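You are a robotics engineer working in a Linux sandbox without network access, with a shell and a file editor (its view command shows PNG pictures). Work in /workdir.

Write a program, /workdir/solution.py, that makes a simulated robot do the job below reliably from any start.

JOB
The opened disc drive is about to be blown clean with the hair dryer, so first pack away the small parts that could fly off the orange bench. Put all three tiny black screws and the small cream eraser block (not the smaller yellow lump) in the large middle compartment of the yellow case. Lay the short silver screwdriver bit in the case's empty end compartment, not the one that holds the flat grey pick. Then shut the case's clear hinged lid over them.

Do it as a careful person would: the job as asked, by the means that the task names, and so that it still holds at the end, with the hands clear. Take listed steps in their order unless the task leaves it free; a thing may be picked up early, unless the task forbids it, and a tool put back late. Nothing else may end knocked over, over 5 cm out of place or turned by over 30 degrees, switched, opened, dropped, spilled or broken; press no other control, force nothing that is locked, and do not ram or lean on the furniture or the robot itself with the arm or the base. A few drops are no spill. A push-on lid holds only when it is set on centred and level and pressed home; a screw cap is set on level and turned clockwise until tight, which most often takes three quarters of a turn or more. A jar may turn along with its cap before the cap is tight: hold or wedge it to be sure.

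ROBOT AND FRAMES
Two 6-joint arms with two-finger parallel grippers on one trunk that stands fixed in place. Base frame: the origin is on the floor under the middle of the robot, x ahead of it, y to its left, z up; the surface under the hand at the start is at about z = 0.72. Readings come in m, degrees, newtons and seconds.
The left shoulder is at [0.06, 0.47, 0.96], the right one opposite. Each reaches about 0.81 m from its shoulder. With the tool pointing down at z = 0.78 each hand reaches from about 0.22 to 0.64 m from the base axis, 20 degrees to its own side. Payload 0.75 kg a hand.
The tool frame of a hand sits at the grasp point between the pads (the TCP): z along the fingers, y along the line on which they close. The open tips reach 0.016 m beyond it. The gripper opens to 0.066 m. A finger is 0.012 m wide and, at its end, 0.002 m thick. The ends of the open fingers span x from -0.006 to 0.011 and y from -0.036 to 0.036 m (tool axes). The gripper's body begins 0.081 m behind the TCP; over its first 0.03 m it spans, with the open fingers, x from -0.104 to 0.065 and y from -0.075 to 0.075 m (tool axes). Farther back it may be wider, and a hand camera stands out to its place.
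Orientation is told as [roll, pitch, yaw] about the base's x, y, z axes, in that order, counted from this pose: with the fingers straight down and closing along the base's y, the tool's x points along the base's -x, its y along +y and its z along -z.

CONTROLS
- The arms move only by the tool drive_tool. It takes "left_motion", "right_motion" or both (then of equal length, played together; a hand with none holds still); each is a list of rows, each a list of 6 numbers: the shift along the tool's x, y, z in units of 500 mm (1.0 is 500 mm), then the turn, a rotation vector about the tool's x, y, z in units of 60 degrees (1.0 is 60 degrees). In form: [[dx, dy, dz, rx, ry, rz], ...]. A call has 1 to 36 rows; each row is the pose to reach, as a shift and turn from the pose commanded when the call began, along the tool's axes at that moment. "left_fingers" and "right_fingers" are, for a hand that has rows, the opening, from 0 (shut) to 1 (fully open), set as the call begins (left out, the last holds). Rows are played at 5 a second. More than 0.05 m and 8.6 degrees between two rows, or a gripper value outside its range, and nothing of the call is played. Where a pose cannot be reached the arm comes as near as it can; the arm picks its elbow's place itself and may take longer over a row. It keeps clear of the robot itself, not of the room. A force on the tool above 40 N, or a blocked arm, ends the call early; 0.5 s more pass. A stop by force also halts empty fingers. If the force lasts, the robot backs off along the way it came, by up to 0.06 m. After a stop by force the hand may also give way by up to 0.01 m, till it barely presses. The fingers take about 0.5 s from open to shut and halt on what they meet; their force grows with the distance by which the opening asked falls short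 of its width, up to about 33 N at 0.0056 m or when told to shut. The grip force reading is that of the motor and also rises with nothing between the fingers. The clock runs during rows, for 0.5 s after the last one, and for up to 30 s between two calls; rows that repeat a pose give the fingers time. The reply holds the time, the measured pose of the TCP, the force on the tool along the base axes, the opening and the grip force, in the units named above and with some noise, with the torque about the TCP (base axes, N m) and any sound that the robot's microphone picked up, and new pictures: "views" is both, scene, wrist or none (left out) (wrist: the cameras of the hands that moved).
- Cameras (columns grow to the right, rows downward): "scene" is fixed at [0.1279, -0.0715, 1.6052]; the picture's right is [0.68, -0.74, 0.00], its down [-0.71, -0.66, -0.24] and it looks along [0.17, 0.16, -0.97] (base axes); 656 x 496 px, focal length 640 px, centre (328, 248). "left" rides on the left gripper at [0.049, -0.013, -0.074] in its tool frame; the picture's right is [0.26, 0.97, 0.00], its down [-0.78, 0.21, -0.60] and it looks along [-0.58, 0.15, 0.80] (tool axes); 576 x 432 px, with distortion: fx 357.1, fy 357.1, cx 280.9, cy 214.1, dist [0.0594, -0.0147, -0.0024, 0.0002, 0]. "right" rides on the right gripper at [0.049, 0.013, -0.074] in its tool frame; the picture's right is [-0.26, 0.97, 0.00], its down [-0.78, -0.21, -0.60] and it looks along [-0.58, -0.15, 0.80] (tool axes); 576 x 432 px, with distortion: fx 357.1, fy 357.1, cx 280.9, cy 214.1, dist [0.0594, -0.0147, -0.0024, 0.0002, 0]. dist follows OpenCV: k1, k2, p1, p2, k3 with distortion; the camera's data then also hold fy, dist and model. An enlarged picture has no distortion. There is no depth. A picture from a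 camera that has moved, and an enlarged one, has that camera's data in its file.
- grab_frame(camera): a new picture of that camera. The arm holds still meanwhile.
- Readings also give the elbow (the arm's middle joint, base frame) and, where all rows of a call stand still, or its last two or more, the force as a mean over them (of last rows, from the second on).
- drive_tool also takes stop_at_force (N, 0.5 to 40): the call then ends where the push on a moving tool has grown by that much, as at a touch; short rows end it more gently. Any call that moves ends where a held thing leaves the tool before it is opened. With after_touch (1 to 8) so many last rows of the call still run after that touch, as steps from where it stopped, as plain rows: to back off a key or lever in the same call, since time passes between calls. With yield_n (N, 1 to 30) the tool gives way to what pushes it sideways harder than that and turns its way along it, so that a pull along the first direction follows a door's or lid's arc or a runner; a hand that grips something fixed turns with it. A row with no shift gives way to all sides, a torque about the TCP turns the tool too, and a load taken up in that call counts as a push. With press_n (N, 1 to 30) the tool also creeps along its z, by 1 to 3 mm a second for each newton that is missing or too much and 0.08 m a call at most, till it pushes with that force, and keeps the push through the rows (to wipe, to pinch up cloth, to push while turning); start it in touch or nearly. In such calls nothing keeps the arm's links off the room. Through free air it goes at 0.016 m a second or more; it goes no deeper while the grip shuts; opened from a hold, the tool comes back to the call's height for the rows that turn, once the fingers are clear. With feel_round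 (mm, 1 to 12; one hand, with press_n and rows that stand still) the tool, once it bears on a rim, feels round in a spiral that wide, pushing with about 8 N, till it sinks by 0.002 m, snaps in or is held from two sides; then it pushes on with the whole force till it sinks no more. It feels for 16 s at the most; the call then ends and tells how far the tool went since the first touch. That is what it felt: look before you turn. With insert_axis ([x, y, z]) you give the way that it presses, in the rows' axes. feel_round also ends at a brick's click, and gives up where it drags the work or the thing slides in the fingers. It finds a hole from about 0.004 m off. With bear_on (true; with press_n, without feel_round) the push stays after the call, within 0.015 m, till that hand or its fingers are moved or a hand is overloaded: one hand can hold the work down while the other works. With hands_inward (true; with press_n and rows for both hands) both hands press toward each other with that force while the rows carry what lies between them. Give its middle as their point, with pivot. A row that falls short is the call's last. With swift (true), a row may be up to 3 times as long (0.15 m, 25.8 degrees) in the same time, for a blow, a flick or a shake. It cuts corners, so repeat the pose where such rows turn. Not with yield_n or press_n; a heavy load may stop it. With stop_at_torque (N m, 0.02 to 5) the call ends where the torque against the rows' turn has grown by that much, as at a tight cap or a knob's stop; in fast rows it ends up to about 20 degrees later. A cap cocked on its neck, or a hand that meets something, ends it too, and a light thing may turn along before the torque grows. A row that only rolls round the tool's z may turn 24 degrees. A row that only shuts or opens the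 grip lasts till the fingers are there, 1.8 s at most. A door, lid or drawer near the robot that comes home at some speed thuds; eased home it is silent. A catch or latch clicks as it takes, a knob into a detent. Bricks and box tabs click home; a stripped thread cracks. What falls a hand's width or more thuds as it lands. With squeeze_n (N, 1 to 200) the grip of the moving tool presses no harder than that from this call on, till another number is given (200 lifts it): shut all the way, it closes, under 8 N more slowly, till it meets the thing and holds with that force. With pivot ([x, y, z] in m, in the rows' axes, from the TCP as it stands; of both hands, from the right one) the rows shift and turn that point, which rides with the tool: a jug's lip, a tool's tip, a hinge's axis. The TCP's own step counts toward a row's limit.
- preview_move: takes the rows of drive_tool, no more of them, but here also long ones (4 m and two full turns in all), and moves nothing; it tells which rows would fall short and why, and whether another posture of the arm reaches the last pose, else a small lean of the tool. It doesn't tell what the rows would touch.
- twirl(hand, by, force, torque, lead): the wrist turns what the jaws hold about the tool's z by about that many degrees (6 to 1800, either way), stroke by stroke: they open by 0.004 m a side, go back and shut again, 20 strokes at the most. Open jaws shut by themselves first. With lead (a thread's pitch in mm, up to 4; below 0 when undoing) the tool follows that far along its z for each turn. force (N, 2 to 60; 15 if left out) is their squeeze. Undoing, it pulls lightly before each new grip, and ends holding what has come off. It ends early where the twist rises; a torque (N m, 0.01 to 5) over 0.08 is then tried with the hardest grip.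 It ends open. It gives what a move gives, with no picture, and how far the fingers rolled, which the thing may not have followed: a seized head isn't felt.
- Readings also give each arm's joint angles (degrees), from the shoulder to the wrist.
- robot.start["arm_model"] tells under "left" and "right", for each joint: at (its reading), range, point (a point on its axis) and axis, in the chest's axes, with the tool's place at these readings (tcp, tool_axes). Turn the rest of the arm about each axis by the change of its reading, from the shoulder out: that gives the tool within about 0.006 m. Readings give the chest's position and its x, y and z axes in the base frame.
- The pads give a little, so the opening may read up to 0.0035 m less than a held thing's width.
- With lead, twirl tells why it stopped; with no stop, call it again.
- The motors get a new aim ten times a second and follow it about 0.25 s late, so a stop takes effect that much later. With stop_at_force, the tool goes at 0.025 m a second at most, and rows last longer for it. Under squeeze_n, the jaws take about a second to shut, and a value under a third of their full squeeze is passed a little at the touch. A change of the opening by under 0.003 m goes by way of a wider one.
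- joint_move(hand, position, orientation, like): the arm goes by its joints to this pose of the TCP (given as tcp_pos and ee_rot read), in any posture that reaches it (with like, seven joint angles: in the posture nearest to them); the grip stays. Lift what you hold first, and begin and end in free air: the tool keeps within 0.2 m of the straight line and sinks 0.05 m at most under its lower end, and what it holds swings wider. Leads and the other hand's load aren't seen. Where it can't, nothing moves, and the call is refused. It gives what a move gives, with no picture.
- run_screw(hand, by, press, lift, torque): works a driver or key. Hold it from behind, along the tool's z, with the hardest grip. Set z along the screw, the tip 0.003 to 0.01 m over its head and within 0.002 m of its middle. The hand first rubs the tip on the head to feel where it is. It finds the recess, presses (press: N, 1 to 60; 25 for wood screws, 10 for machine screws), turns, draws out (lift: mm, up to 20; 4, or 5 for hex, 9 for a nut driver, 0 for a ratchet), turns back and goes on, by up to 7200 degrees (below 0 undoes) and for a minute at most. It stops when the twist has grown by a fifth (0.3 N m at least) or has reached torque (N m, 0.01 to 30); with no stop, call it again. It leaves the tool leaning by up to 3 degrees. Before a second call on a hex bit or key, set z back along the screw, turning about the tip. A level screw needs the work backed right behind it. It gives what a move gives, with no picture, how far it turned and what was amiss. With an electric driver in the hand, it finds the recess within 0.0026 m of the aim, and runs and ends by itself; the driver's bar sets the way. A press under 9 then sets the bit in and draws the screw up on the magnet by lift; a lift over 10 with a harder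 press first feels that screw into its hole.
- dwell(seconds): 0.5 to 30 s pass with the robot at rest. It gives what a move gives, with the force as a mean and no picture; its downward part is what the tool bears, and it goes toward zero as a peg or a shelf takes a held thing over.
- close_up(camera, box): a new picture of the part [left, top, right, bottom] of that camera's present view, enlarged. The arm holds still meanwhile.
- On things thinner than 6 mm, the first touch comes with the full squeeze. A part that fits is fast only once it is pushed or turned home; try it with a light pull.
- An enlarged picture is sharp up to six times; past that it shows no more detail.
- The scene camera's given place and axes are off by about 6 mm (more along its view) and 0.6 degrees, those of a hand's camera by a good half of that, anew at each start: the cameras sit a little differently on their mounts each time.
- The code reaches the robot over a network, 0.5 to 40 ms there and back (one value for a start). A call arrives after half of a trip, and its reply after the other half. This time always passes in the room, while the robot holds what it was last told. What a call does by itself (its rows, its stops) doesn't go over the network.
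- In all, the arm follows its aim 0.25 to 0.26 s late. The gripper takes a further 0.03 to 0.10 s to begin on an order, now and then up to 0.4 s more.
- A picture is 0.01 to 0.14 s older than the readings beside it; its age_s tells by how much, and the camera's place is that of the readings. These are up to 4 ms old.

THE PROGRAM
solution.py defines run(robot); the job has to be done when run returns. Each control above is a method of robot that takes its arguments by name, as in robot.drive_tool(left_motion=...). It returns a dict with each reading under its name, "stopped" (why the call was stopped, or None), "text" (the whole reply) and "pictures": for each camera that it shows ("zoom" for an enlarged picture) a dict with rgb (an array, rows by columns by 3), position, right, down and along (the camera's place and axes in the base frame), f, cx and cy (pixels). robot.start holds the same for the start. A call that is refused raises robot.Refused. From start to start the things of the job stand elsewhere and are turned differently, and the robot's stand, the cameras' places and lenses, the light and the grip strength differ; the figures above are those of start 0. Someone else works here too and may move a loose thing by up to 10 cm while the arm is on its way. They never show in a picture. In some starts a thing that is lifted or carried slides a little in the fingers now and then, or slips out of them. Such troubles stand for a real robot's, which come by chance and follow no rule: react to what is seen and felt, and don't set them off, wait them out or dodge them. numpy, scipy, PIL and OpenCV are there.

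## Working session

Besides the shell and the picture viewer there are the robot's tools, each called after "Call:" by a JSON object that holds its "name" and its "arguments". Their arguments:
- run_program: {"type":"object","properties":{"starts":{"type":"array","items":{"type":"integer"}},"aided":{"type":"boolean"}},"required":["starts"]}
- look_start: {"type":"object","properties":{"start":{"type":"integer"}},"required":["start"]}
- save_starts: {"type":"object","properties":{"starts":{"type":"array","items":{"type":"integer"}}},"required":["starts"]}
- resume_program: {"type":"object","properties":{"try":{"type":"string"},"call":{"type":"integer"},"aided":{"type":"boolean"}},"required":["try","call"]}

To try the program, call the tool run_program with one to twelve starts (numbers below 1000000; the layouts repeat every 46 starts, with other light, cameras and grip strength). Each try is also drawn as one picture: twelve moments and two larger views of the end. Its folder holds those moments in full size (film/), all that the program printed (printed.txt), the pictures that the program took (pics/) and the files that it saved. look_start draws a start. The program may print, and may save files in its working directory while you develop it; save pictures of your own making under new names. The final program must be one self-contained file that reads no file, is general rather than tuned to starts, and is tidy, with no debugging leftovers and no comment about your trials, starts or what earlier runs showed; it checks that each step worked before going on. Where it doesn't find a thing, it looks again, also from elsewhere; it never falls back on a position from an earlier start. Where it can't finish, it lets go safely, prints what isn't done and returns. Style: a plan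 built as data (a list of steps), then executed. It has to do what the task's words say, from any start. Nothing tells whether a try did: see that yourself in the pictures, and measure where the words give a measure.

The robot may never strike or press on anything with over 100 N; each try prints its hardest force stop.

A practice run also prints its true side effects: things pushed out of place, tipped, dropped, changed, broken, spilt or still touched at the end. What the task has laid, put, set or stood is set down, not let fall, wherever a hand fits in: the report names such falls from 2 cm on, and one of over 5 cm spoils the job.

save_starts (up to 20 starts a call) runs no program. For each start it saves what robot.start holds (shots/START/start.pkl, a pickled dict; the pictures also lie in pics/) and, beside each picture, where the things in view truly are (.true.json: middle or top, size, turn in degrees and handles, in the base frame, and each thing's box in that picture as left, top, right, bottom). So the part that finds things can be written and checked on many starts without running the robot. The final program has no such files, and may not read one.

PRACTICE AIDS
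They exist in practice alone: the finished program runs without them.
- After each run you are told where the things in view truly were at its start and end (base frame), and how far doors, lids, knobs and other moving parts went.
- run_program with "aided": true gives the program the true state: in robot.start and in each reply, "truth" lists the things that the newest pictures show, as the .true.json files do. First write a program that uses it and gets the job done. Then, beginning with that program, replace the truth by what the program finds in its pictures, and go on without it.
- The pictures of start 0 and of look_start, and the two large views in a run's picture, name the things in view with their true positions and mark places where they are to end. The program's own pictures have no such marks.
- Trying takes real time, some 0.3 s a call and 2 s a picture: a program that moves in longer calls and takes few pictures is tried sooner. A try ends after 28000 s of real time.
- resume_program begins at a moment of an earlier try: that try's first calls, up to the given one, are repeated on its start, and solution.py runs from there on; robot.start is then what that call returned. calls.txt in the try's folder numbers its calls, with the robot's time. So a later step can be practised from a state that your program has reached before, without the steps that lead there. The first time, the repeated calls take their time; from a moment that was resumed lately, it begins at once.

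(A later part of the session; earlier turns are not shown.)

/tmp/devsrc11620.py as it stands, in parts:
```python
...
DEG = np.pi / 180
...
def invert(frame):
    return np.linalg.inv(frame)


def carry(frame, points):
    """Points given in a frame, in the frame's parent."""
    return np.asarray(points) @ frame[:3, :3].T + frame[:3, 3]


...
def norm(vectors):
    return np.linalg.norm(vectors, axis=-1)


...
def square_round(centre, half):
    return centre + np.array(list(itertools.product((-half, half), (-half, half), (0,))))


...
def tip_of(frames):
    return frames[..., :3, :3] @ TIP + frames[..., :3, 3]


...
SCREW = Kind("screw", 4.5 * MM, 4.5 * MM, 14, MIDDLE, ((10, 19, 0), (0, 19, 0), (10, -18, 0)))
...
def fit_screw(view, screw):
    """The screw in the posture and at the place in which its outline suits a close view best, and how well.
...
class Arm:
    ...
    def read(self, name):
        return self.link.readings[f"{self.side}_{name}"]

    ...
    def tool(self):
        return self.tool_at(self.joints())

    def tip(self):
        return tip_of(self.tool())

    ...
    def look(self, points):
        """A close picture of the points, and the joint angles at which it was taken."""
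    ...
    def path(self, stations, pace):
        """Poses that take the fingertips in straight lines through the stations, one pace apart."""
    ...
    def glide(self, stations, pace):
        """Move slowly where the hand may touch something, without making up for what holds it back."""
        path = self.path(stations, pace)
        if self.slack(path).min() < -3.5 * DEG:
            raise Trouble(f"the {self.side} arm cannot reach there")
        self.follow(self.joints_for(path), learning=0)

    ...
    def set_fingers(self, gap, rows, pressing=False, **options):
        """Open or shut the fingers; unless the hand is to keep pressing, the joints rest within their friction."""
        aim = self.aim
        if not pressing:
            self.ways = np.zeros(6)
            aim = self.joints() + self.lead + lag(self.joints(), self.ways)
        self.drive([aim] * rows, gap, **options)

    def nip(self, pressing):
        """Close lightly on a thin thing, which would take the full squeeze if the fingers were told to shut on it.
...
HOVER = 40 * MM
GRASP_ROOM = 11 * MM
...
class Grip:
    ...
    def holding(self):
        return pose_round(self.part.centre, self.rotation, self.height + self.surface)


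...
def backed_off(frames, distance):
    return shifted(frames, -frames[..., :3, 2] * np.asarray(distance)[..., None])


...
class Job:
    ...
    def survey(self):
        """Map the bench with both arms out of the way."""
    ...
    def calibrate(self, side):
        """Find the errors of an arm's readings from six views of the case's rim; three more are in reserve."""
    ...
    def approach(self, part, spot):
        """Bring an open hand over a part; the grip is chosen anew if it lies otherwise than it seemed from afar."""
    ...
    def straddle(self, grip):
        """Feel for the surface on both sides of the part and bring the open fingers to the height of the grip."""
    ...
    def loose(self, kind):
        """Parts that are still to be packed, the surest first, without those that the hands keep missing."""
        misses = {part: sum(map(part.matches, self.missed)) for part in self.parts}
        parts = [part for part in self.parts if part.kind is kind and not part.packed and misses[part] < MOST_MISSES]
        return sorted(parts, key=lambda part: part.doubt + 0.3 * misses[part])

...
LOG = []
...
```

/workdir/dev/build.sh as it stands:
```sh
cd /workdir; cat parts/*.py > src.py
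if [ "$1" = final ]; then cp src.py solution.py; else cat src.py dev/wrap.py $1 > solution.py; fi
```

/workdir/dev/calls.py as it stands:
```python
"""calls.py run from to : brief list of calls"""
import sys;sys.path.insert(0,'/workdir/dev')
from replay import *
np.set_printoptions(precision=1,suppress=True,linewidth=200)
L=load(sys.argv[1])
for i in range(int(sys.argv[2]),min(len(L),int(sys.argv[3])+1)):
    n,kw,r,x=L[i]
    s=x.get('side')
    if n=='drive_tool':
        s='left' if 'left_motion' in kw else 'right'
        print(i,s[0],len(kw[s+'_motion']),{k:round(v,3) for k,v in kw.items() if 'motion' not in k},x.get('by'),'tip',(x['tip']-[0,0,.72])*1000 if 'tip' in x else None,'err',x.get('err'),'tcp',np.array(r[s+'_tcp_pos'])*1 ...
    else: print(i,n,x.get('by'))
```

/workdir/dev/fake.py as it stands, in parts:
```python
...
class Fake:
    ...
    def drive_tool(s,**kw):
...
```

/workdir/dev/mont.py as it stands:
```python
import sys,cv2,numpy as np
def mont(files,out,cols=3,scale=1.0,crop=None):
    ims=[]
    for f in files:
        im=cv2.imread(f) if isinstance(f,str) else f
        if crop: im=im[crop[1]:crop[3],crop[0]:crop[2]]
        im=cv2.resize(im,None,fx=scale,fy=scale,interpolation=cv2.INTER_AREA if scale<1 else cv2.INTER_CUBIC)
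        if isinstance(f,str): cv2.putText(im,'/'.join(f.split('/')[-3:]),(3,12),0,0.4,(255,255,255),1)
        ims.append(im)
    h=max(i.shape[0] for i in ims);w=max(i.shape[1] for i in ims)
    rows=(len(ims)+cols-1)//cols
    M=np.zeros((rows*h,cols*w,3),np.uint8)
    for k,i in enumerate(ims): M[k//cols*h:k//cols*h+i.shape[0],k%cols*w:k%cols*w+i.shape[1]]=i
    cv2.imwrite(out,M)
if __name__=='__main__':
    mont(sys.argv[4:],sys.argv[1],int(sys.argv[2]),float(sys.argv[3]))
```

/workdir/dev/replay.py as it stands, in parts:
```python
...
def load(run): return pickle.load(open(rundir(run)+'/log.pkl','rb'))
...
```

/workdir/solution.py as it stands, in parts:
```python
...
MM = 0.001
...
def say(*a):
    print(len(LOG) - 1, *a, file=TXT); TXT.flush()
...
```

View /workdir/view/a.png

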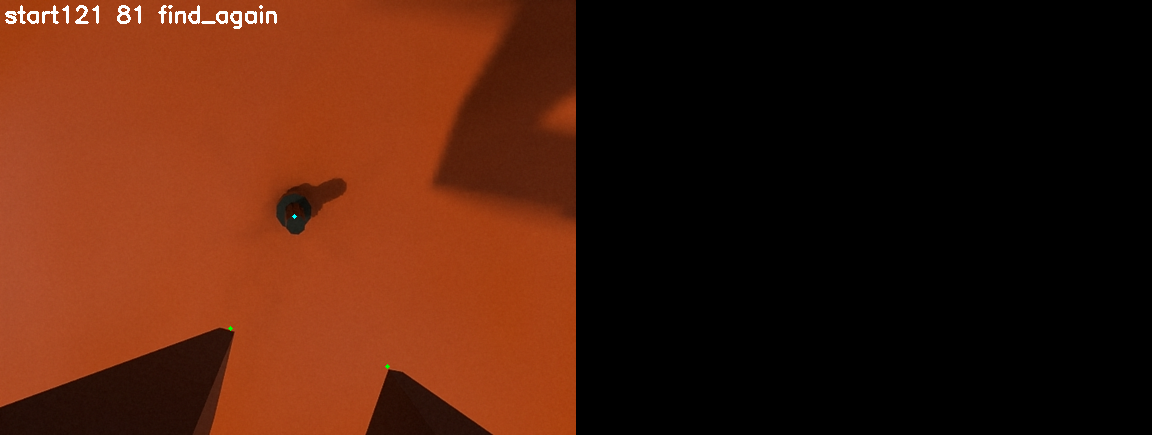

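```bash
cd /workdir; cat dev/replay.py; cat > dev/t_nip.py <<'E'
import sys;sys.path.insert(0,'/workdir/dev')
from replay import *
np.set_printoptions(precision=1,suppress=True,linewidth=200)
for pat in sys.argv[1:]:
  for run in sorted(glob.glob('/workdir/runs/'+pat)):
    L=load(run);out=[];cur=None
    for i,(n,kw,r,x) in enumerate(L):
        if n!='drive_tool':continue
        s='left' if 'left_motion' in kw else 'right'
        if kw.get('squeeze_n')==200:
            if cur is None: cur=f"{s[0]}{i}[{L[i-1][2][s+'_finger_gap']*1000:.1f}]"
            cur+=f" {r[s+'_finger_gap']*1000:.1f}/{r[s+'_finger_force']:.0f}"
        elif kw.get('squeeze_n') and cur:
            out.append(cur+f" > {r[s+'_finger_gap']*1000:.1f}/{r[s+'_finger_force']:.0f}");cur=None
        elif cur and x.get('by'): out.append(cur+' NOFEEL');cur=None
    print(os.path.basename(run),' | '.join(out))
E
python dev/t_nip.py '030*' '039*' '040*' '041*'
```

```text
"""load(run) -> log with pictures; module(extra) -> program namespace with dev hooks; Replay(run) -> robot feeding logged replies"""
import pickle,glob,cv2,numpy as np,types,sys,os
def rundir(run): return sorted(glob.glob(f'/workdir/runs/{run}'))[0] if not run.startswith('/') else run
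def picture(run,i,c,L):
    p=dict(L[i][2]['pictures'][c]);p['rgb']=cv2.imread(picfile(run,i,c,L))[...,::-1].copy();return p
def picfile(run,i,c,L): return sorted(glob.glob(f'{rundir(run)}/pics/*_{c}.png'),key=lambda f:int(os.path.basename(f).split('_')[0]))[sum(c in e[2]['pictures'] for e in L[:i])]
def load(run): return pickle.load(open(rundir(run)+'/log.pkl','rb'))
def module(*extra,wrap=True):
    src=''.join(open(f).read() for f in sorted(glob.glob('/workdir/parts/*.py')))+(open('/workdir/dev/wrap.py').read() if wrap else '')+''.join(open(e).read() for e in extra)
    fn=f'/tmp/devsrc{os.getpid()}.py';open(fn,'w').write(src);m=types.ModuleType('devsrc');sys.modules['devsrc']=m;exec(compile(src,fn,'exec'),m.__dict__);return m
class End(BaseException): pass
class Replay:
    class Refused(Exception): pass
    def __init__(s,run,until=None):
        s.run=run;s.L=load(run);s.i=0;s.until=until or len(s.L)-1;s.start=s.reply(0)
    def reply(s,i):
        r=dict(s.L[i][2]);r['pictures']={c:picture(s.run,i,c,s.L) for c in r['pictures']};return r
    def __getattr__(s,name):
        def f(**kw):
            s.i+=1
            if s.i>s.until or s.L[s.i][0]!=name: raise End(s.i,name)
            return s.reply(s.i)
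        return f
def view(m,run,i,L):
    c=next(iter(L[i][2]['pictures']));x=L[i][3];v=m.View(picture(run,i,c,L),x['camera'])
    if 'tool' in x: v.hide_fingers(x['tool'],x['gap'])
    return v
030_start100 l51[15.1] 2.0/4 > 1.3/15 | r85[16.0] 2.0/3 > 1.3/15 | r124[15.7] 1.8/3 > 1.3/15
030_start115 r53[15.1] 1.8/4 > 1.3/14 | l88[15.8] 1.9/2 > 1.3/14 | r123[16.1] 1.2/2 > 1.3/15
030_start118 r55[15.5] 1.8/3 > 0.7/33 | r92[15.1] 1.8/4 > 0.7/33 | r141[15.5] 1.8/2 > 0.7/33
030_start134 l54[15.8] 2.2/0 1.9/4 > 1.2/13 | l88[15.1] 1.9/4 > 1.0/33 | l120[15.6] 1.7/4 > 1.0/33
030_start91 l56[15.8] 1.8/3 > 1.3/15 | r89[15.5] 2.0/3 > 1.3/15 | r124[14.9] 1.8/3 > 1.3/16
030_start92 l53[15.9] 2.5/0 1.9/2 > 1.3/13 | r90[15.8] 2.1/0 1.8/4 > 1.3/13 | r127[15.9] 2.1/0 2.2/0 1.8/4 > 1.3/14
030_start93 r60[15.0] 2.4/0 0.7/0 NOFEEL | r91[15.3] 1.7/4 > 1.0/33 | r130[15.0] 2.0/0 2.0/0 1.4/0 0.7/0 NOFEEL | l165[15.6] 3.4/8 > 3.4/13 | r204[15.6] 2.0/2 > 1.0/32
030_start94 l51[15.4] 1.8/3 > 1.4/14 | r86[15.2] 2.3/0 2.3/0 1.8/3 > 1.4/14 | l124[15.2] 1.8/4 > 1.4/14
030_start96 
030_start97 l49[15.9] 1.1/33 > 0.8/33 | r88[15.4] 1.9/3 > 0.8/34 | r126[15.1] 1.6/5 > 1.4/14
030_start98 r53[15.9] 2.3/0 1.7/5 > 0.9/33 | l115[15.1] 1.7/4 > 0.9/33 | r149[15.1] 1.7/5 > 0.9/33
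030_start99 l55[15.1] 2.0/2 > 0.9/33 | r88[15.1] 1.6/3 > 0.9/33 | r121[15.9] 2.3/0 1.8/4 > 0.9/33
039_start15 r58[15.2] 1.8/5 > 0.9/32 | l96[15.9] 2.3/0 1.8/5 > 0.9/33 | l134[15.6] 2.3/0 1.8/4 > 0.9/34
039_start2004 r56[15.4] 1.7/3 > 1.2/14 | l90[15.4] 2.0/4 > 1.2/14 | r137[14.8] 1.7/4 > 1.2/14
039_start2005 r53[16.0] 2.1/0 1.9/5 > 0.8/32 | l87[16.0] 1.9/3 > 0.8/33 | l118[16.0] 1.9/4 > 0.8/33
039_start21 
039_start229 r57[15.8] 0.6/33 > 0.9/33 | r91[15.5] 1.9/4 > 0.9/33 | l128[15.5] 1.9/3 > 0.9/32
039_start244 r51[16.0] 2.0/3 > 1.3/15 | l85[16.0] 2.0/2 > 1.3/15 | l116[15.5] 1.8/3 > 1.3/15
039_start245 l53[15.8] 1.8/4 > 1.4/12 | r88[15.9] 2.2/0 1.6/4 > 0.9/33 | l124[15.5] 1.9/3 > 0.9/33
039_start248 
039_start301 l56[15.9] 1.0/33 > 0.8/33 | l90[15.1] 1.8/4 > 0.8/33 | r195[16.1] 1.8/3 > 0.8/33
039_start305 l54[16.0] 1.9/3 > 1.0/30 | r88[15.7] 1.9/0 1.9/0 1.9/0 1.9/0 1.9/0 1.8/0 1.4/0 0.6/0 NOFEEL | r130[16.2] 3.0/10 > 3.0/15 | r166[15.7] 2.2/0 1.8/3 > 1.3/15
039_start313 r54[15.5] 2.2/0 1.7/5 > 0.8/33 | l89[15.0] 2.2/0 1.8/4 > 0.8/33 | r130[16.0] 2.2/0 1.8/4 > 0.8/33
039_start96 r50[15.8] 1.9/2 > 1.2/16 | l80[15.1] 1.8/4 > 0.9/31 | r119[15.4] 1.9/3 > 0.9/31
040_start101 r56[16.0] 1.9/2 > 1.4/13 | l91[15.5] 1.9/2 > 1.4/13 | l124[15.1] 2.0/2 > 1.4/12
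040_start102 r54[15.4] 2.0/2 > 1.3/12 | r89[15.1] 2.2/0 1.8/2 > 1.4/13 | r125[16.0] 2.0/4 > 0.0/16
040_start103 r56[15.6] 1.8/3 > 0.8/32 | r96[15.1] 0.8/33 > 0.8/33 | r144[15.9] 2.1/0 2.1/0 2.1/0 2.1/0 1.8/0 1.8/0 1.0/0 NOFEEL | r180[15.3] 1.8/4 > 0.8/34
040_start104 l51[15.2] 2.3/0 2.3/0 1.9/4 > 0.8/33 | l89[15.2] 1.9/4 > 0.8/33 | r121[16.0] 1.9/1 2.3/0 1.9/2 > 0.8/33
040_start105 r54[16.0] 2.4/0 2.0/1 > 1.2/15 | r90[15.2] 2.0/2 > 1.2/15 | l124[16.0] 2.0/3 > 1.2/15
040_start106 r52[16.0] 2.3/0 1.7/4 > 0.9/33 | l88[15.6] 1.9/3 > 0.9/33 | l120[15.6] 1.9/2 > 0.9/33
040_start107 l53[15.3] 1.8/3 > 0.9/31 | r88[15.3] 1.8/4 > 0.9/31 | l130[15.1] 1.9/2 > 1.3/14
040_start108 r53[15.8] 2.2/0 1.8/5 > 0.9/33 | r91[15.6] 1.9/3 > 0.9/34 | l134[15.8] 2.2/0 1.8/4 > 0.9/33
040_start117 l52[15.5] 2.7/0 1.8/4 > 0.8/32 | l87[15.3] 1.8/4 > 0.8/32 | r119[15.5] 2.0/3 > 1.1/31
040_start21 r50[16.1] 1.8/2 > 1.4/15 | l78[15.7] 2.8/8 > 1.0/30 | l105[16.1] 1.8/4 > 1.4/14
040_start248 r60[15.8] 2.2/0 1.8/4 > 1.3/13 | l98[15.2] 1.6/4 > 0.9/34 | r129[15.2] 1.6/5 > 0.9/34
040_start285 r54[15.6] 2.0/3 > 0.8/33 | l89[16.0] 2.0/2 > 1.2/14 | l127[16.0] 2.3/0 2.0/4 > 0.8/33
041_start109 r58[15.7] 2.1/0 1.8/4 > 1.0/33 | r93[15.0] 1.8/5 > 1.0/33 | l127[15.7] 1.8/3 > 1.0/33
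041_start110 r56[15.7] 2.0/2 > 0.9/32 | l94[15.7] 2.0/2 > 0.9/32 | r126[15.9] 2.3/0 1.7/4 > 0.9/32
041_start111 l55[15.8] 1.3/23 > 1.3/14 | r90[15.1] 1.8/3 > 1.3/14 | r129[15.3] 2.0/3 > 1.3/14
041_start112 r54[15.2] 2.0/4 > 0.8/33 | l95[15.2] 2.0/4 > 0.8/33 | l132[15.2] 2.0/4 > 1.6/12
041_start113 r58[15.8] 2.0/3 > 1.3/14 | l83[15.8] 2.0/2 > 1.3/13 | r116[15.2] 2.0/3 > 1.3/14 | l150[15.8] 2.0/0 2.3/0 2.0/2 > 1.3/13
041_start114 l55[16.0] 1.7/4 > 0.9/32 | r84[16.0] 2.3/0 1.7/4 > 0.9/33 | l119[16.0] 2.3/0 1.7/4 > 0.9/33
041_start116 r52[15.9] 2.3/0 1.8/4 > 0.9/33 | r82[16.1] 1.8/4 > 0.9/33 | r116[15.4] 1.8/3 > 0.9/33
041_start119 l54[15.4] 1.9/3 > 0.8/32 | r92[15.9] 1.9/4 > 0.8/33 | l124[15.9] 1.9/3 > 0.8/33
041_start120 l54[15.5] 2.0/2 > 1.3/13 | l88[15.5] 1.9/1 > 1.3/14 | r121[15.4] 1.9/2 > 1.3/14
041_start121 r54[15.2] 1.9/4 > 1.1/14 | l88[16.0] 0.0/20 > 0.0/20 | r115[16.0] 0.8/26 > 1.1/14
041_start122 l59[15.8] 1.5/27 > 0.8/33 | r93[15.3] 1.7/4 > 0.8/33 | r132[16.2] 1.8/4 > 0.8/33
041_start123 r50[15.9] 2.3/0 1.7/5 > 0.9/33 | l84[15.4] 2.0/3 > 0.9/33 | l114[15.9] 2.3/0 1.7/4 > 0.9/33
```

```bash
cd /workdir; cat dev/g7.py; echo ------; cat dev/g8.py; echo -----; cat dev/t_g8.py; python dev/calls.py 041_start121 111 116;  python dev/calls.py 041_start122 55 60; python dev/calls.py 041_start111 52 56
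```

```text
def trial(robot):
    job = Job(robot)
    for arm in job.arms.values():
        for sq in (200, 14, 5):
            out = []
            for g in (6, 9, 12, 13.5, 15.5, 17, 19):
                arm.set_fingers(25 * MM, 1, True, squeeze_n=sq); arm.set_fingers(g * MM, 4, True); arm.set_fingers(1.4 * MM, 6, True, squeeze_n=sq)
                out.append(f"{g}:{arm.read('finger_gap') / MM:.1f}/{arm.read('finger_force'):.0f}")
            print(arm.side, sq, *out)
------

def trial(robot):
    job = Job(robot); job.survey(); job.calibrate('left'); job.calibrate('right')
    rng = np.random.default_rng(int(abs(job.room.case[0, 3]) * 1e5))
    part = None; used = []
    for n in range(130):
        if len(LOG) > 1400: break
        try:
            if part is None or n % 4 == 0:
                if n: job.survey()
                ps = sorted((p for p in job.loose(SCREW) if p.doubt < .33 and not p.in_case), key=lambda p: p.centre[1])
                if not ps: break
                part = ps[n // 4 % len(ps)]
            job.tried = job.tried[-1:] if rng.random() < .7 else []
            G['SHANK_HOLD'] = h = (2.2, 2.8)[int(rng.random() < .5)] * MM
            try: grip = job.approach(part, SCREW.spots[0])
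            except Trouble: job.missed.append(part); raise
            arm = grip.arm; part = grip.part
            job.straddle(grip)
            floor = tip_of(grip.holding())[2] - grip.height; k = len(LOG) - 1
            z0 = (arm.tip()[2] - floor) / MM; why = ''
            try:
                if arm.nip(not part.upright): arm.set_fingers(0, 4, True, squeeze_n=14)
                else: why = 'nonip'
            except Trouble as t: why = str(t)[45:80]
            ok = arm.read('finger_gap') > .5 * MM and not why
            seq = ' '.join(f"{e[2][arm.side + '_finger_gap'] / MM:.1f}/{e[2][arm.side + '_finger_force']:.0f}" for e in LOG[k + 1:] if e[1][arm.side + '_fingers'] < .05)
            say('TRY', k, 'ok' if ok else 'FAIL', *np.round([h / MM, grip.pitch / DEG, z0, (arm.tip()[2] - floor) / MM, *(part.centre[:2] / MM)], 1), arm.side, 'up' if part.upright else 'lie', seq, why)
            arm.set_fingers(grip.width + GRASP_ROOM, 2, True, squeeze_n=200)
            arm.glide([backed_off(grip.holding(), HOVER)], 10 * MM)
            if not ok: part = None
        except Trouble:
            part = None
-----
import sys,glob,re,numpy as np
from collections import Counter
R=[]
for run in sorted(glob.glob('/workdir/runs/'+sys.argv[1])):
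    lines=open(run+'/dev.txt').read().split('\n');C=Counter()
    def scr(l): return [np.array([int(a),int(b)]) for a,b,d in re.findall(r' s\((-?\d+),(-?\d+)\|([\d.]+)\)',l) if float(d)<.6]
    for k,l in enumerate(lines):
        if ' TRY ' in l:
            w=l.split();v=[float(a) for a in w[4:10]];C[w[11]+str(l.count('/')-1)]+=1
            if w[11]=='up': R.append([w[3]=='ok']+v)
            if w[3]!='ok':
                nxt=next((x for x in lines[k:] if ' survey ' in x),'');print(run[-2:],*w[2:],'moved',min([round(np.hypot(*(s-v[-2:]))) for s in scr(nxt)],default='lost'))
    print(run[-2:],sorted(C.items()),[l[:70] for l in lines if 'TROUBLE' in l and 'stopped' not in l][:4])
R=np.array(R);ok=R[:,0]>0
def by(name,x,edges): print(name,[f'{a:.1f}:{int((~ok[k]).sum())}/{int(k.sum())}' for a,b in zip(edges,edges[1:]) if (k:=(x>=a)&(x<b)).any()])
by('h',R[:,1],[1,2.5,3,5]);by('pitch',abs(R[:,2]),[0,3,8,13,18,60]);by('z0',R[:,3],np.arange(0,9,.5));by('z1',R[:,4],np.arange(0,9,.5))
111 r 2 {} glide/g tip [348.4 -60.8   0.3] err [-0.4 -0.2  3.3] tcp [337.8 -51.6 736.7] F [ -9.3 -11.4  11.3] gap 15.6 0.0  
112 r 4 {} move/straddle tip [349.2 -59.1   2.9] err [ 0.4  1.5 -0.2] tcp [338.5 -50.  739.4] F [ 5.6  8.1 -7.4] gap 16.0 0.1  
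113 r 2 {} move/straddle tip [349.5 -59.2   3.2] err [0.7 1.5 0.1] tcp [338.7 -50.  739.7] F [ 7.2  9.4 -7.4] gap 16.0 0.0  
114 r 2 {} move/straddle tip [348.6 -60.3   3.6] err [-0.3  0.4  0.5] tcp [337.8 -51.  740. ] F [ 1.5  3.  -8.5] gap 16.0 0.0  
115 r 3 {'squeeze_n': 200, 'right_fingers': 0.02} None tip None err None tcp [337.5 -51.2 739.9] F [7.2 8.5 1.8] gap 0.8 26.1  
116 r 6 {'squeeze_n': 14, 'right_fingers': 0.0} None tip None err None tcp [337.4 -51.4 739.8] F [-1.7 -0.5 -0.1] gap 1.1 13.8  
55 l 2 {} move/straddle tip [414.3 122.8   5.6] err [ 0.3 -0.6  1.9] tcp [411.6 122.7 741.8] F [ 4.5 -6.8 -5.2] gap 15.8 0.0  
56 l 4 {} move/straddle tip [413.1 124.7   1.1] err [-1.   1.3 -2.5] tcp [410.5 124.5 737.4] F [-8.7  7.3  5.9] gap 15.8 0.0  
57 l 4 {} move/straddle tip [413.1 124.5   1.3] err [-1.   1.  -2.4] tcp [410.5 124.3 737.5] F [ 6.2 -6.3 -7.1] gap 15.8 0.0  
58 l 2 {} move/straddle tip [414.6 122.8   3.6] err [ 0.6 -0.6 -0.1] tcp [411.9 122.7 739.8] F [ 12.  -12.3  -6.7] gap 15.8 0.1  
59 l 3 {'squeeze_n': 200, 'left_fingers': 0.02} None tip None err None tcp [412.1 122.2 740.3] F [-0.2 -1.  -0.2] gap 1.5 26.8  
60 l 6 {'squeeze_n': 14, 'left_fingers': 0.0} None tip None err None tcp [412.2 122.  740.4] F [-0.5 -0.9 -0.5] gap 0.8 33.4  
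52 l 6 {} move/straddle tip [445.7  95.7   1.7] err [ 0.7 -1.1 -1.3] tcp [451.4  99.3 737.2] F [ 9.5 -8.8 -9.7] gap 15.8 0.0  
53 l 2 {} move/straddle tip [446.   95.6   3.2] err [ 1.  -1.2  0.2] tcp [451.6  99.2 738.7] F [ 17.  -14.6  -8.6] gap 15.8 0.0  
54 l 2 {} move/straddle tip [445.2  96.3   3.4] err [ 0.2 -0.5  0.4] tcp [450.8  99.9 738.9] F [ 16.1 -15.2  -8.6] gap 15.8 0.0  
55 l 3 {'squeeze_n': 200, 'left_fingers': 0.02} None tip None err None tcp [450.7 100.1 739.2] F [-4.2  4.1 -1.3] gap 1.3 22.6  
56 l 6 {'squeeze_n': 14, 'left_fingers': 0.0} None tip None err None tcp [450.4  99.8 739.3] F [ 5.9 -5.2 -0.2] gap 1.3 13.7  
```

```bash
cd /workdir; cp solution.py dev/good_dev_041.py; cat > dev/g9.py <<'E'

def trial(robot):
    still = [[0] * 6]
    def both(g, n, **k):
        return robot.drive_tool(left_motion=still * n, right_motion=still * n, left_fingers=g / 66, right_fingers=g / 66, **k)
    for least in (1.35, 1.5):
        for wait in (0, 1):
            out = {'left': [], 'right': []}
            for n in range(30):
                both(66, 3, squeeze_n=200); a = both(15.5, 4)
                if wait: a = robot.drive_tool(left_motion=still * 30, right_motion=still * 30)
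                r = both(least, 3, squeeze_n=200)
                for s in out: out[s].append(f"{a[s + '_finger_gap'] / MM:.1f}>{r[s + '_finger_gap'] / MM:.1f}/{r[s + '_finger_force']:.0f}")
            for s in out: say(least, wait, s, *out[s])
E
bash dev/build.sh dev/g9.py
```

```text
(no output)
```

Call:
{"name": "run_program", "arguments": {"starts": [121], "aided": true}}

```text
start 121: the program ran to its end; ended at 939 s after 420 calls; force stops 0; side effects: none; picture: runs/042_start121/film.png
truly, at the start (base frame, m): screw case middle well top [0.493, -0.033, 0.723], turned -45.0 degrees; laptop screw middle [0.622, -0.26, 0.723], turned -102.0 degrees; eraser middle [0.394, 0.141, 0.723], turned -13.0 degrees; driver bit middle [0.36, 0.019, 0.723], turned -56.0 degrees; screw case near well top [0.463, -0.062, 0.723], turned -45.0 degrees; clear case lid middle [0.535, -0.068, 0.774], turned to 110.0 degrees (shut 0.0, open 180.0); screw case middle [0.495, -0.028, 0.729], turned -45.0 degrees; prying pick middle [0.515, 0.013, 0.724], turned -45.0 degrees; red meter plug middle [0.343, 0.366, 0.758], turned -57.0 degrees; hair dryer cord middle [0.704, -0.077, 0.726]; test lead middle [0.305, 0.341, 0.73]; network plug middle [0.28, 0.36, 0.724], turned -92.0 degrees; zero knob middle [0.386, 0.398, 0.755], turned to -0.0 degrees (shut -90.0, open 90.0); near memory clip middle [0.64, 0.162, 0.748], turned to 0.0 degrees (shut 0.0, open 4.0); range dial middle [0.343, 0.417, 0.756], turned to -0.0 degrees (shut 0.0, open 330.0); laser sled middle [0.6, 0.298, 0.76], slid to 0.0 (shut 0.0, open 0.016)
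truly, at the end (base frame, m): screw case middle well top [0.493, -0.033, 0.723], turned -45.0 degrees; eraser middle [0.394, 0.141, 0.723], turned -13.0 degrees; driver bit middle [0.36, 0.019, 0.723], turned -56.0 degrees; screw case near well top [0.463, -0.062, 0.723], turned -45.0 degrees; clear case lid middle [0.535, -0.068, 0.774], turned to 110.0 degrees (shut 0.0, open 180.0); screw case middle [0.495, -0.028, 0.729], turned -45.0 degrees; prying pick middle [0.515, 0.013, 0.724], turned -45.0 degrees; red meter plug middle [0.343, 0.366, 0.758], turned -57.0 degrees; hair dryer cord middle [0.704, -0.077, 0.726]; test lead middle [0.305, 0.341, 0.73]; network plug middle [0.28, 0.36, 0.724], turned -92.0 degrees; zero knob middle [0.386, 0.398, 0.755], turned to -0.0 degrees (shut -90.0, open 90.0); near memory clip middle [0.64, 0.162, 0.748], turned to 0.0 degrees (shut 0.0, open 4.0); range dial middle [0.343, 0.417, 0.756], turned to -0.0 degrees (shut 0.0, open 330.0); laser sled middle [0.6, 0.298, 0.76], slid to 0.0 (shut 0.0, open 0.016); memory module middle [0.659, 0.192, 0.746], turned -40.0 degrees
truly, parts that move: clear case lid turns from 0 (shut) to 180 (open) degrees: 110 at the start, 110 to 110 on the way, 110 at the end; zero knob turns from -90 (shut) to 90 (open) degrees: -0 at the start, -0 to -0 on the way, -0 at the end; near memory clip turns from 0 (shut) to 4 (open) degrees: 0 at the start, 0 to 0 on the way, 0 at the end; range dial turns from 0 (shut) to 330 (open) degrees: -0 at the start, -0 to -0 on the way, -0 at the end; laser sled slides from 0 (shut) to 16 (open) mm: 0 at the start, 0 to 0 on the way, 0 at the end
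```

```bash
cd /workdir; cat runs/042*/dev.txt
```

```text
90 1.35 0 left 15.2>0.4/0 15.2>0.4/0 15.2>0.8/0 16.0>1.5/0 16.0>1.9/0 15.2>0.4/0 15.6>1.1/0 16.0>1.9/0 15.6>1.1/0 16.0>1.9/0 15.6>1.5/0 15.2>2.3/0 16.0>1.5/0 15.6>1.5/0 16.0>1.5/0 15.2>2.3/0 16.0>1.5/0 16.0>1.9/0 15.6>1.1/0 16.0>1.5/0 15.2>2.3/0 15.2>2.3/0 16.0>1.5/0 15.2>0.4/0 15.2>0.4/0 16.0>1.9/0 15.2>2.3/0 15.2>0.4/0 15.6>1.1/0 15.2>2.3/0
90 1.35 0 right 16.0>1.5/0 15.6>1.1/0 15.2>0.4/0 15.6>1.1/0 15.2>2.3/0 15.2>0.4/0 16.0>1.9/0 16.0>1.5/0 16.0>1.9/0 15.2>2.3/0 15.2>0.4/0 16.0>1.9/0 16.0>1.5/0 15.6>1.5/0 16.0>1.5/0 15.6>0.8/0 16.0>1.5/0 16.0>1.5/0 15.2>2.3/0 15.2>2.3/0 15.6>1.5/0 16.0>1.9/0 16.0>1.9/0 16.0>1.5/0 16.0>1.9/0 15.6>1.1/0 15.2>0.4/0 16.0>1.5/0 16.0>1.5/0 15.6>1.1/0
210 1.35 1 left 16.0>1.5/0 15.2>2.3/0 15.2>2.3/0 15.2>2.3/0 15.6>0.8/0 16.0>1.5/0 16.0>1.9/0 16.0>1.5/0 15.2>2.3/0 16.0>1.9/0 16.0>1.9/0 16.0>1.9/0 15.2>2.3/0 16.0>1.5/0 16.0>1.9/0 16.0>1.5/0 15.6>1.1/0 15.6>1.5/0 15.2>0.4/0 16.0>1.9/0 15.2>0.4/0 15.6>1.1/0 16.0>1.9/0 15.6>1.1/0 16.0>1.5/0 14.8>2.3/0 16.0>1.5/0 16.0>1.5/0 15.2>2.3/0 16.0>1.5/0
210 1.35 1 right 16.0>1.9/0 16.0>1.5/0 15.6>1.1/0 15.2>0.4/0 15.2>0.4/0 15.6>0.8/0 15.2>0.4/0 15.2>0.4/0 16.0>1.5/0 15.6>1.5/0 15.2>0.4/0 15.2>0.4/0 15.6>0.8/0 16.0>1.9/0 16.0>1.9/0 16.0>1.5/0 15.6>1.5/0 15.2>0.4/0 15.6>0.8/0 16.0>1.5/0 15.6>1.1/0 16.0>1.5/0 15.2>0.4/0 16.0>1.5/0 16.0>1.9/0 15.2>0.4/0 16.0>1.5/0 15.2>2.3/0 15.6>0.8/0 16.0>1.9/0
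300 1.5 0 left 16.0>1.9/0 15.2>0.4/0 16.0>1.5/0 15.2>2.3/0 15.2>2.7/0 16.0>1.5/0 16.0>1.5/0 15.6>1.1/0 15.2>0.4/0 15.2>0.8/0 15.6>1.5/0 15.2>0.8/0 15.2>2.3/0 14.8>2.3/0 16.0>1.9/0 16.0>1.5/0 16.0>1.9/0 16.0>1.5/0 15.6>1.1/0 15.6>1.5/0 16.0>1.9/0 15.2>2.3/0 15.2>2.7/0 16.0>1.5/0 15.2>2.3/0 15.2>0.4/0 15.6>1.1/0 14.8>2.3/0 16.0>1.5/0 16.0>1.5/0
300 1.5 0 right 15.2>2.3/0 16.0>1.9/0 16.0>1.5/0 16.0>1.5/0 15.6>1.5/0 16.0>1.5/0 15.2>2.3/0 16.0>1.5/0 15.6>1.1/0 16.0>1.5/0 14.8>2.3/0 15.2>2.3/0 16.0>1.5/0 16.0>1.5/0 15.6>1.1/0 16.0>1.5/0 16.0>1.5/0 15.6>1.1/0 16.0>1.9/0 16.0>1.9/0 15.6>1.1/0 14.8>2.3/0 16.0>1.5/0 15.6>1.5/0 15.2>2.3/0 16.0>1.9/0 15.2>2.3/0 15.2>2.7/0 15.6>1.1/0 16.0>1.9/0
420 1.5 1 left 15.6>1.5/0 16.0>1.9/0 15.2>2.3/0 16.0>1.5/0 15.6>1.1/0 15.2>2.3/0 15.6>1.1/0 15.2>2.7/0 16.0>1.5/0 16.0>1.9/0 16.0>1.5/0 15.6>1.1/0 15.2>2.7/0 16.0>1.9/0 16.0>1.5/0 15.6>1.5/0 15.6>0.8/0 16.0>1.9/0 15.6>1.1/0 16.0>1.5/0 16.0>1.5/0 15.6>1.5/0 15.2>2.3/0 15.2>0.4/0 15.6>0.8/0 15.2>2.3/0 16.0>1.9/0 15.2>2.3/0 16.0>1.5/0 14.8>1.9/0
420 1.5 1 right 15.2>2.7/0 15.6>0.8/0 16.0>1.9/0 15.2>2.3/0 16.0>1.5/0 16.0>1.5/0 15.2>2.3/0 16.0>1.5/0 16.0>1.9/0 16.0>1.9/0 15.2>2.3/0 15.2>2.7/0 15.6>1.1/0 15.2>2.3/0 16.0>1.9/0 16.0>1.9/0 15.2>0.4/0 15.2>0.4/0 15.6>1.1/0 16.0>1.5/0 15.6>1.5/0 16.0>1.9/0 15.2>2.3/0 16.0>1.9/0 15.6>1.1/0 15.2>2.7/0 16.0>1.5/0 15.2>2.7/0 15.6>1.1/0 15.2>2.3/0
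```

```bash
cd /workdir; cat dev/g6.py | tail -32 | cut -c1-260; echo ------; cat dev/t_g6.py | cut -c1-260; echo ------; cat dev/t_try.py | cut -c1-260; ls -la dev/g*.py | cut -c24-
```

```text
def trial(robot):
    job = Job(robot); job.survey(); job.calibrate('left'); job.calibrate('right')
    rng = np.random.default_rng(int(abs(job.room.case[0, 3]) * 1e5))
    part = None; used = []
    for n in range(130):
        if len(LOG) > 1500: break
        try:
            if part is None:
                if n: job.survey()
                ps = [p for p in job.loose(SCREW) if p.doubt < .35 and not p.in_case and not any(norm(p.centre - u) < 12 * MM for u in used)]
                if not ps: break
                part = ps[0]
            job.tried = job.tried[-1:] if rng.random() < .7 else []
            G['SHANK_HOLD'] = h = (2.0, 2.8, 3.8)[n % 3] * MM
            try: grip = job.approach(part, SCREW.spots[0])
            except Trouble: job.missed.append(part); raise
            arm = grip.arm; part = grip.part
            if not part.upright: used.append(part.centre); part = None; continue
            job.straddle(grip)
            floor = tip_of(grip.holding())[2] - grip.height
            v, _ = arm.look(square_round(part.centre, 14 * MM)); k = len(LOG) - 1
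            s2, like = fit_screw(v, part); off = carry(invert(arm.tool()), s2.centre) / MM
            z0 = (arm.tip()[2] - floor) / MM; why = ''
            try: arm.set_fingers(0, 6, False, squeeze_n=14)
            except Trouble as t: why = str(t)[45:80]
            ok = arm.read('finger_gap') > .5 * MM and not why
            say('TRY', k, 'ok' if ok else 'FAIL', *np.round([h / MM, grip.pitch / DEG, z0, (arm.tip()[2] - floor) / MM, arm.read('finger_gap') / MM, arm.read('finger_force'), *off, like, *(part.centre[:2] / MM)], 1), arm.side, why)
            arm.set_fingers(grip.width + GRASP_ROOM, 2, True, squeeze_n=200)
            arm.glide([backed_off(grip.holding(), HOVER)], 10 * MM)
            if not ok: part = None
        except Trouble:
            part = None
------
import sys;sys.path.insert(0,'/workdir/dev')
from replay import *
from mont import mont
import re
R=[];ims=[]
for run in sorted(glob.glob('/workdir/runs/'+sys.argv[1])):
    lines=open(run+'/dev.txt').read().split('\n');L=load(run)
    def scr(l): return [np.array([int(a),int(b)]) for a,b,d in re.findall(r' s\((-?\d+),(-?\d+)\|([\d.]+)\)',l) if float(d)<.6]
    for k,l in enumerate(lines):
        if ' TRY ' in l:
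            w=l.split();v=[float(a) for a in w[4:16]];R.append([w[3]=='ok']+v)
            if w[3]!='ok':
                nxt=next((x for x in lines[k:] if ' survey ' in x),'');d=min([round(np.hypot(*(s-v[-2:]))) for s in scr(nxt)],default='lost')
                print(run[-2:],*w[2:],'moved',d)
                im=picture(run,int(w[2]),'zoom',L)['rgb'][...,::-1].copy();cv2.putText(im,f'{run[-2:]} {w[2]}',(4,32),0,1.2,(255,255,255),2);ims.append(im)
    print(run[-2:],sum('TRY' in l for l in lines),[l[:70] for l in lines if 'TROUBLE' in l and 'stopped' not in l][:4])
R=np.array(R);ok=R[:,0]>0
def by(name,x,edges): print(name,[f'{a:.1f}:{int((~ok[k]).sum())}/{int(k.sum())}' for a,b in zip(edges,edges[1:]) if (k:=(x>=a)&(x<b)).any()])
by('h',R[:,1],[1,2.5,3,5]);by('pitch',abs(R[:,2]),[0,3,8,13,18,60]);by('z0',R[:,3],np.arange(0,9,.5));by('z1',R[:,4],np.arange(0,9,.5));by('x',R[:,7],np.arange(-4,10,1));by('y',abs(R[:,8]),np.arange(0,5,.4))
mont(ims[:24],'/workdir/view/a.png',6,.5)
------
import sys,re,glob,numpy as np
from collections import Counter
N=Counter();F=Counter();Z=[]
for run in sorted(glob.glob('/workdir/runs/'+sys.argv[1])):
    lines=open(run+'/dev.txt').read().split('\n');S=[]
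    def scr(l): return [np.array([int(a),int(b)]) for a,b,d in re.findall(r' s\((-?\d+),(-?\d+)\|([\d.]+)\)',l) if float(d)<.33]
    for k,l in enumerate(lines):
        if ' survey ' in l: S=scr(l)
        if ' TRY ' in l:
            w=l.split();N[w[4]]+=1;res=eval(re.search(r'\[\(.*\)\]',l)[0]);Z.append((res[0][2],w[3]=='ok'))
            if w[3]=='FAIL':
                F[w[4]]+=1;c=np.array([float(v) for v in l.split('[')[-1].strip(']').split()]);d='?'
                for l2 in lines[k+1:]:
                    if ' seen ' in l2: d=round(np.hypot(*[float(v) for v in l2.split('[')[1].split(']')[0].split()]));break
                    if ' survey ' in l2:
                        others=sorted(S,key=lambda s:np.hypot(*(s-c)))[1:]
                        new=[s for s in scr(l2) if all(np.hypot(*(s-o))>4 for o in others)];d=min([round(np.hypot(*(s-c))) for s in new],default='lost');break
                print(run[-2:],w[2],' '.join(w[4:7]),l[l.index('['):l.rindex('[')],'moved',d)
print({w:f'{F[w]}/{N[w]}' for w in N});Z=np.array(Z)
print([(a,int((1-Z[k,1]).sum()),int(k.sum())) for a in np.arange(-3,4,.5) if (k:=(Z[:,0]>=a)&(Z[:,0]<a+.5)).any()].__repr__().replace('np.float64',''))
t  2484 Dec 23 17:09 dev/g1.py
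t  3676 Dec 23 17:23 dev/g2.py
t  1747 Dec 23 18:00 dev/g3.py
t  2262 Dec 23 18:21 dev/g4.py
t  2143 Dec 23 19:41 dev/g5.py
t  1865 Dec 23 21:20 dev/g6.py
t   466 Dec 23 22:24 dev/g7.py
t  1871 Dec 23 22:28 dev/g8.py
t   730 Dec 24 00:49 dev/g9.py
t 75773 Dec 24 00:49 dev/good_dev_041.py
```

```bash
cd /workdir; cat > dev/g10.py <<'E'

def trial(robot):
    job = Job(robot); job.survey(); job.calibrate('left'); job.calibrate('right')
    rng = np.random.default_rng(int(abs(job.room.case[0, 3]) * 1e5))
    part = None; used = []
    for n in range(150):
        if len(LOG) > 1800: break
        try:
            if part is None or n % 10 == 0:
                if n: job.survey()
                ps = sorted((p for p in job.loose(SCREW) if p.doubt < .35 and not p.in_case and not any(norm(p.centre - u) < 12 * MM for u in used)), key=lambda p: p.centre[1])
                if not ps: break
                part = ps[n // 10 % len(ps)]
            job.tried = job.tried[-1:] if rng.random() < .7 else []
            try: grip = job.approach(part, SCREW.spots[0])
            except Trouble: job.missed.append(part); raise
            arm = grip.arm; part = grip.part
            if not part.upright: used.append(part.centre); part = None; continue
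            job.straddle(grip)
            floor = tip_of(grip.holding())[2] - grip.height
            v, _ = arm.look(square_round(part.centre, 14 * MM)); k = len(LOG) - 1
            s2, like = fit_screw(v, part); off = carry(invert(arm.tool()), s2.centre) / MM; off0 = carry(invert(arm.tool()), part.centre) / MM
            z0 = (arm.tip()[2] - floor) / MM; why = ''; mode = int(rng.random() < .5)
            try:
                if mode: arm.set_fingers(5.5 * MM, 3, False, squeeze_n=200)
                if arm.nip(False):
                    if arm.read('finger_force') > 7: arm.look(square_round(part.centre, 14 * MM))
                    arm.set_fingers(0, 4, True, squeeze_n=14)
                else: why = 'nonip'
            except Trouble as t: why = 'left'
            ok = arm.read('finger_gap') > .5 * MM and not why
            off1 = carry(invert(arm.tool()), s2.centre) / MM
            seq = [(round(e[2][arm.side + '_finger_gap'] / MM, 1), round(e[2][arm.side + '_finger_force'])) for e in LOG[k + 1:] if e[1].get(arm.side + '_fingers', 1) < .087]
            say('TRY', repr(dict(k=k, ok=bool(ok), mode=mode, pitch=round(grip.pitch / DEG), roll=round(grip.roll / DEG), z=[round(float(z), 1) for z in (z0, (arm.tip()[2] - floor) / MM, grip.surface / MM)], off=off.round(1).tolist(), off0=off0.round(1).tolist(), off1=off1.round(1).tolist(), like=round(like, 2), xy=(part.centre[:2] / MM).round().tolist(), side=arm.side, seq=seq, why=why)))
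            arm.set_fingers(grip.width + GRASP_ROOM, 2, True, squeeze_n=200)
            arm.glide([backed_off(grip.holding(), HOVER)], 10 * MM)
            if not ok: part = None
        except Trouble:
            part = None
E
bash dev/build.sh dev/g10.py; rm -rf runs/042*; df -h /workdir | tail -1
```

```text
/dev/vda        252G  9.9G   72G  13% /
```

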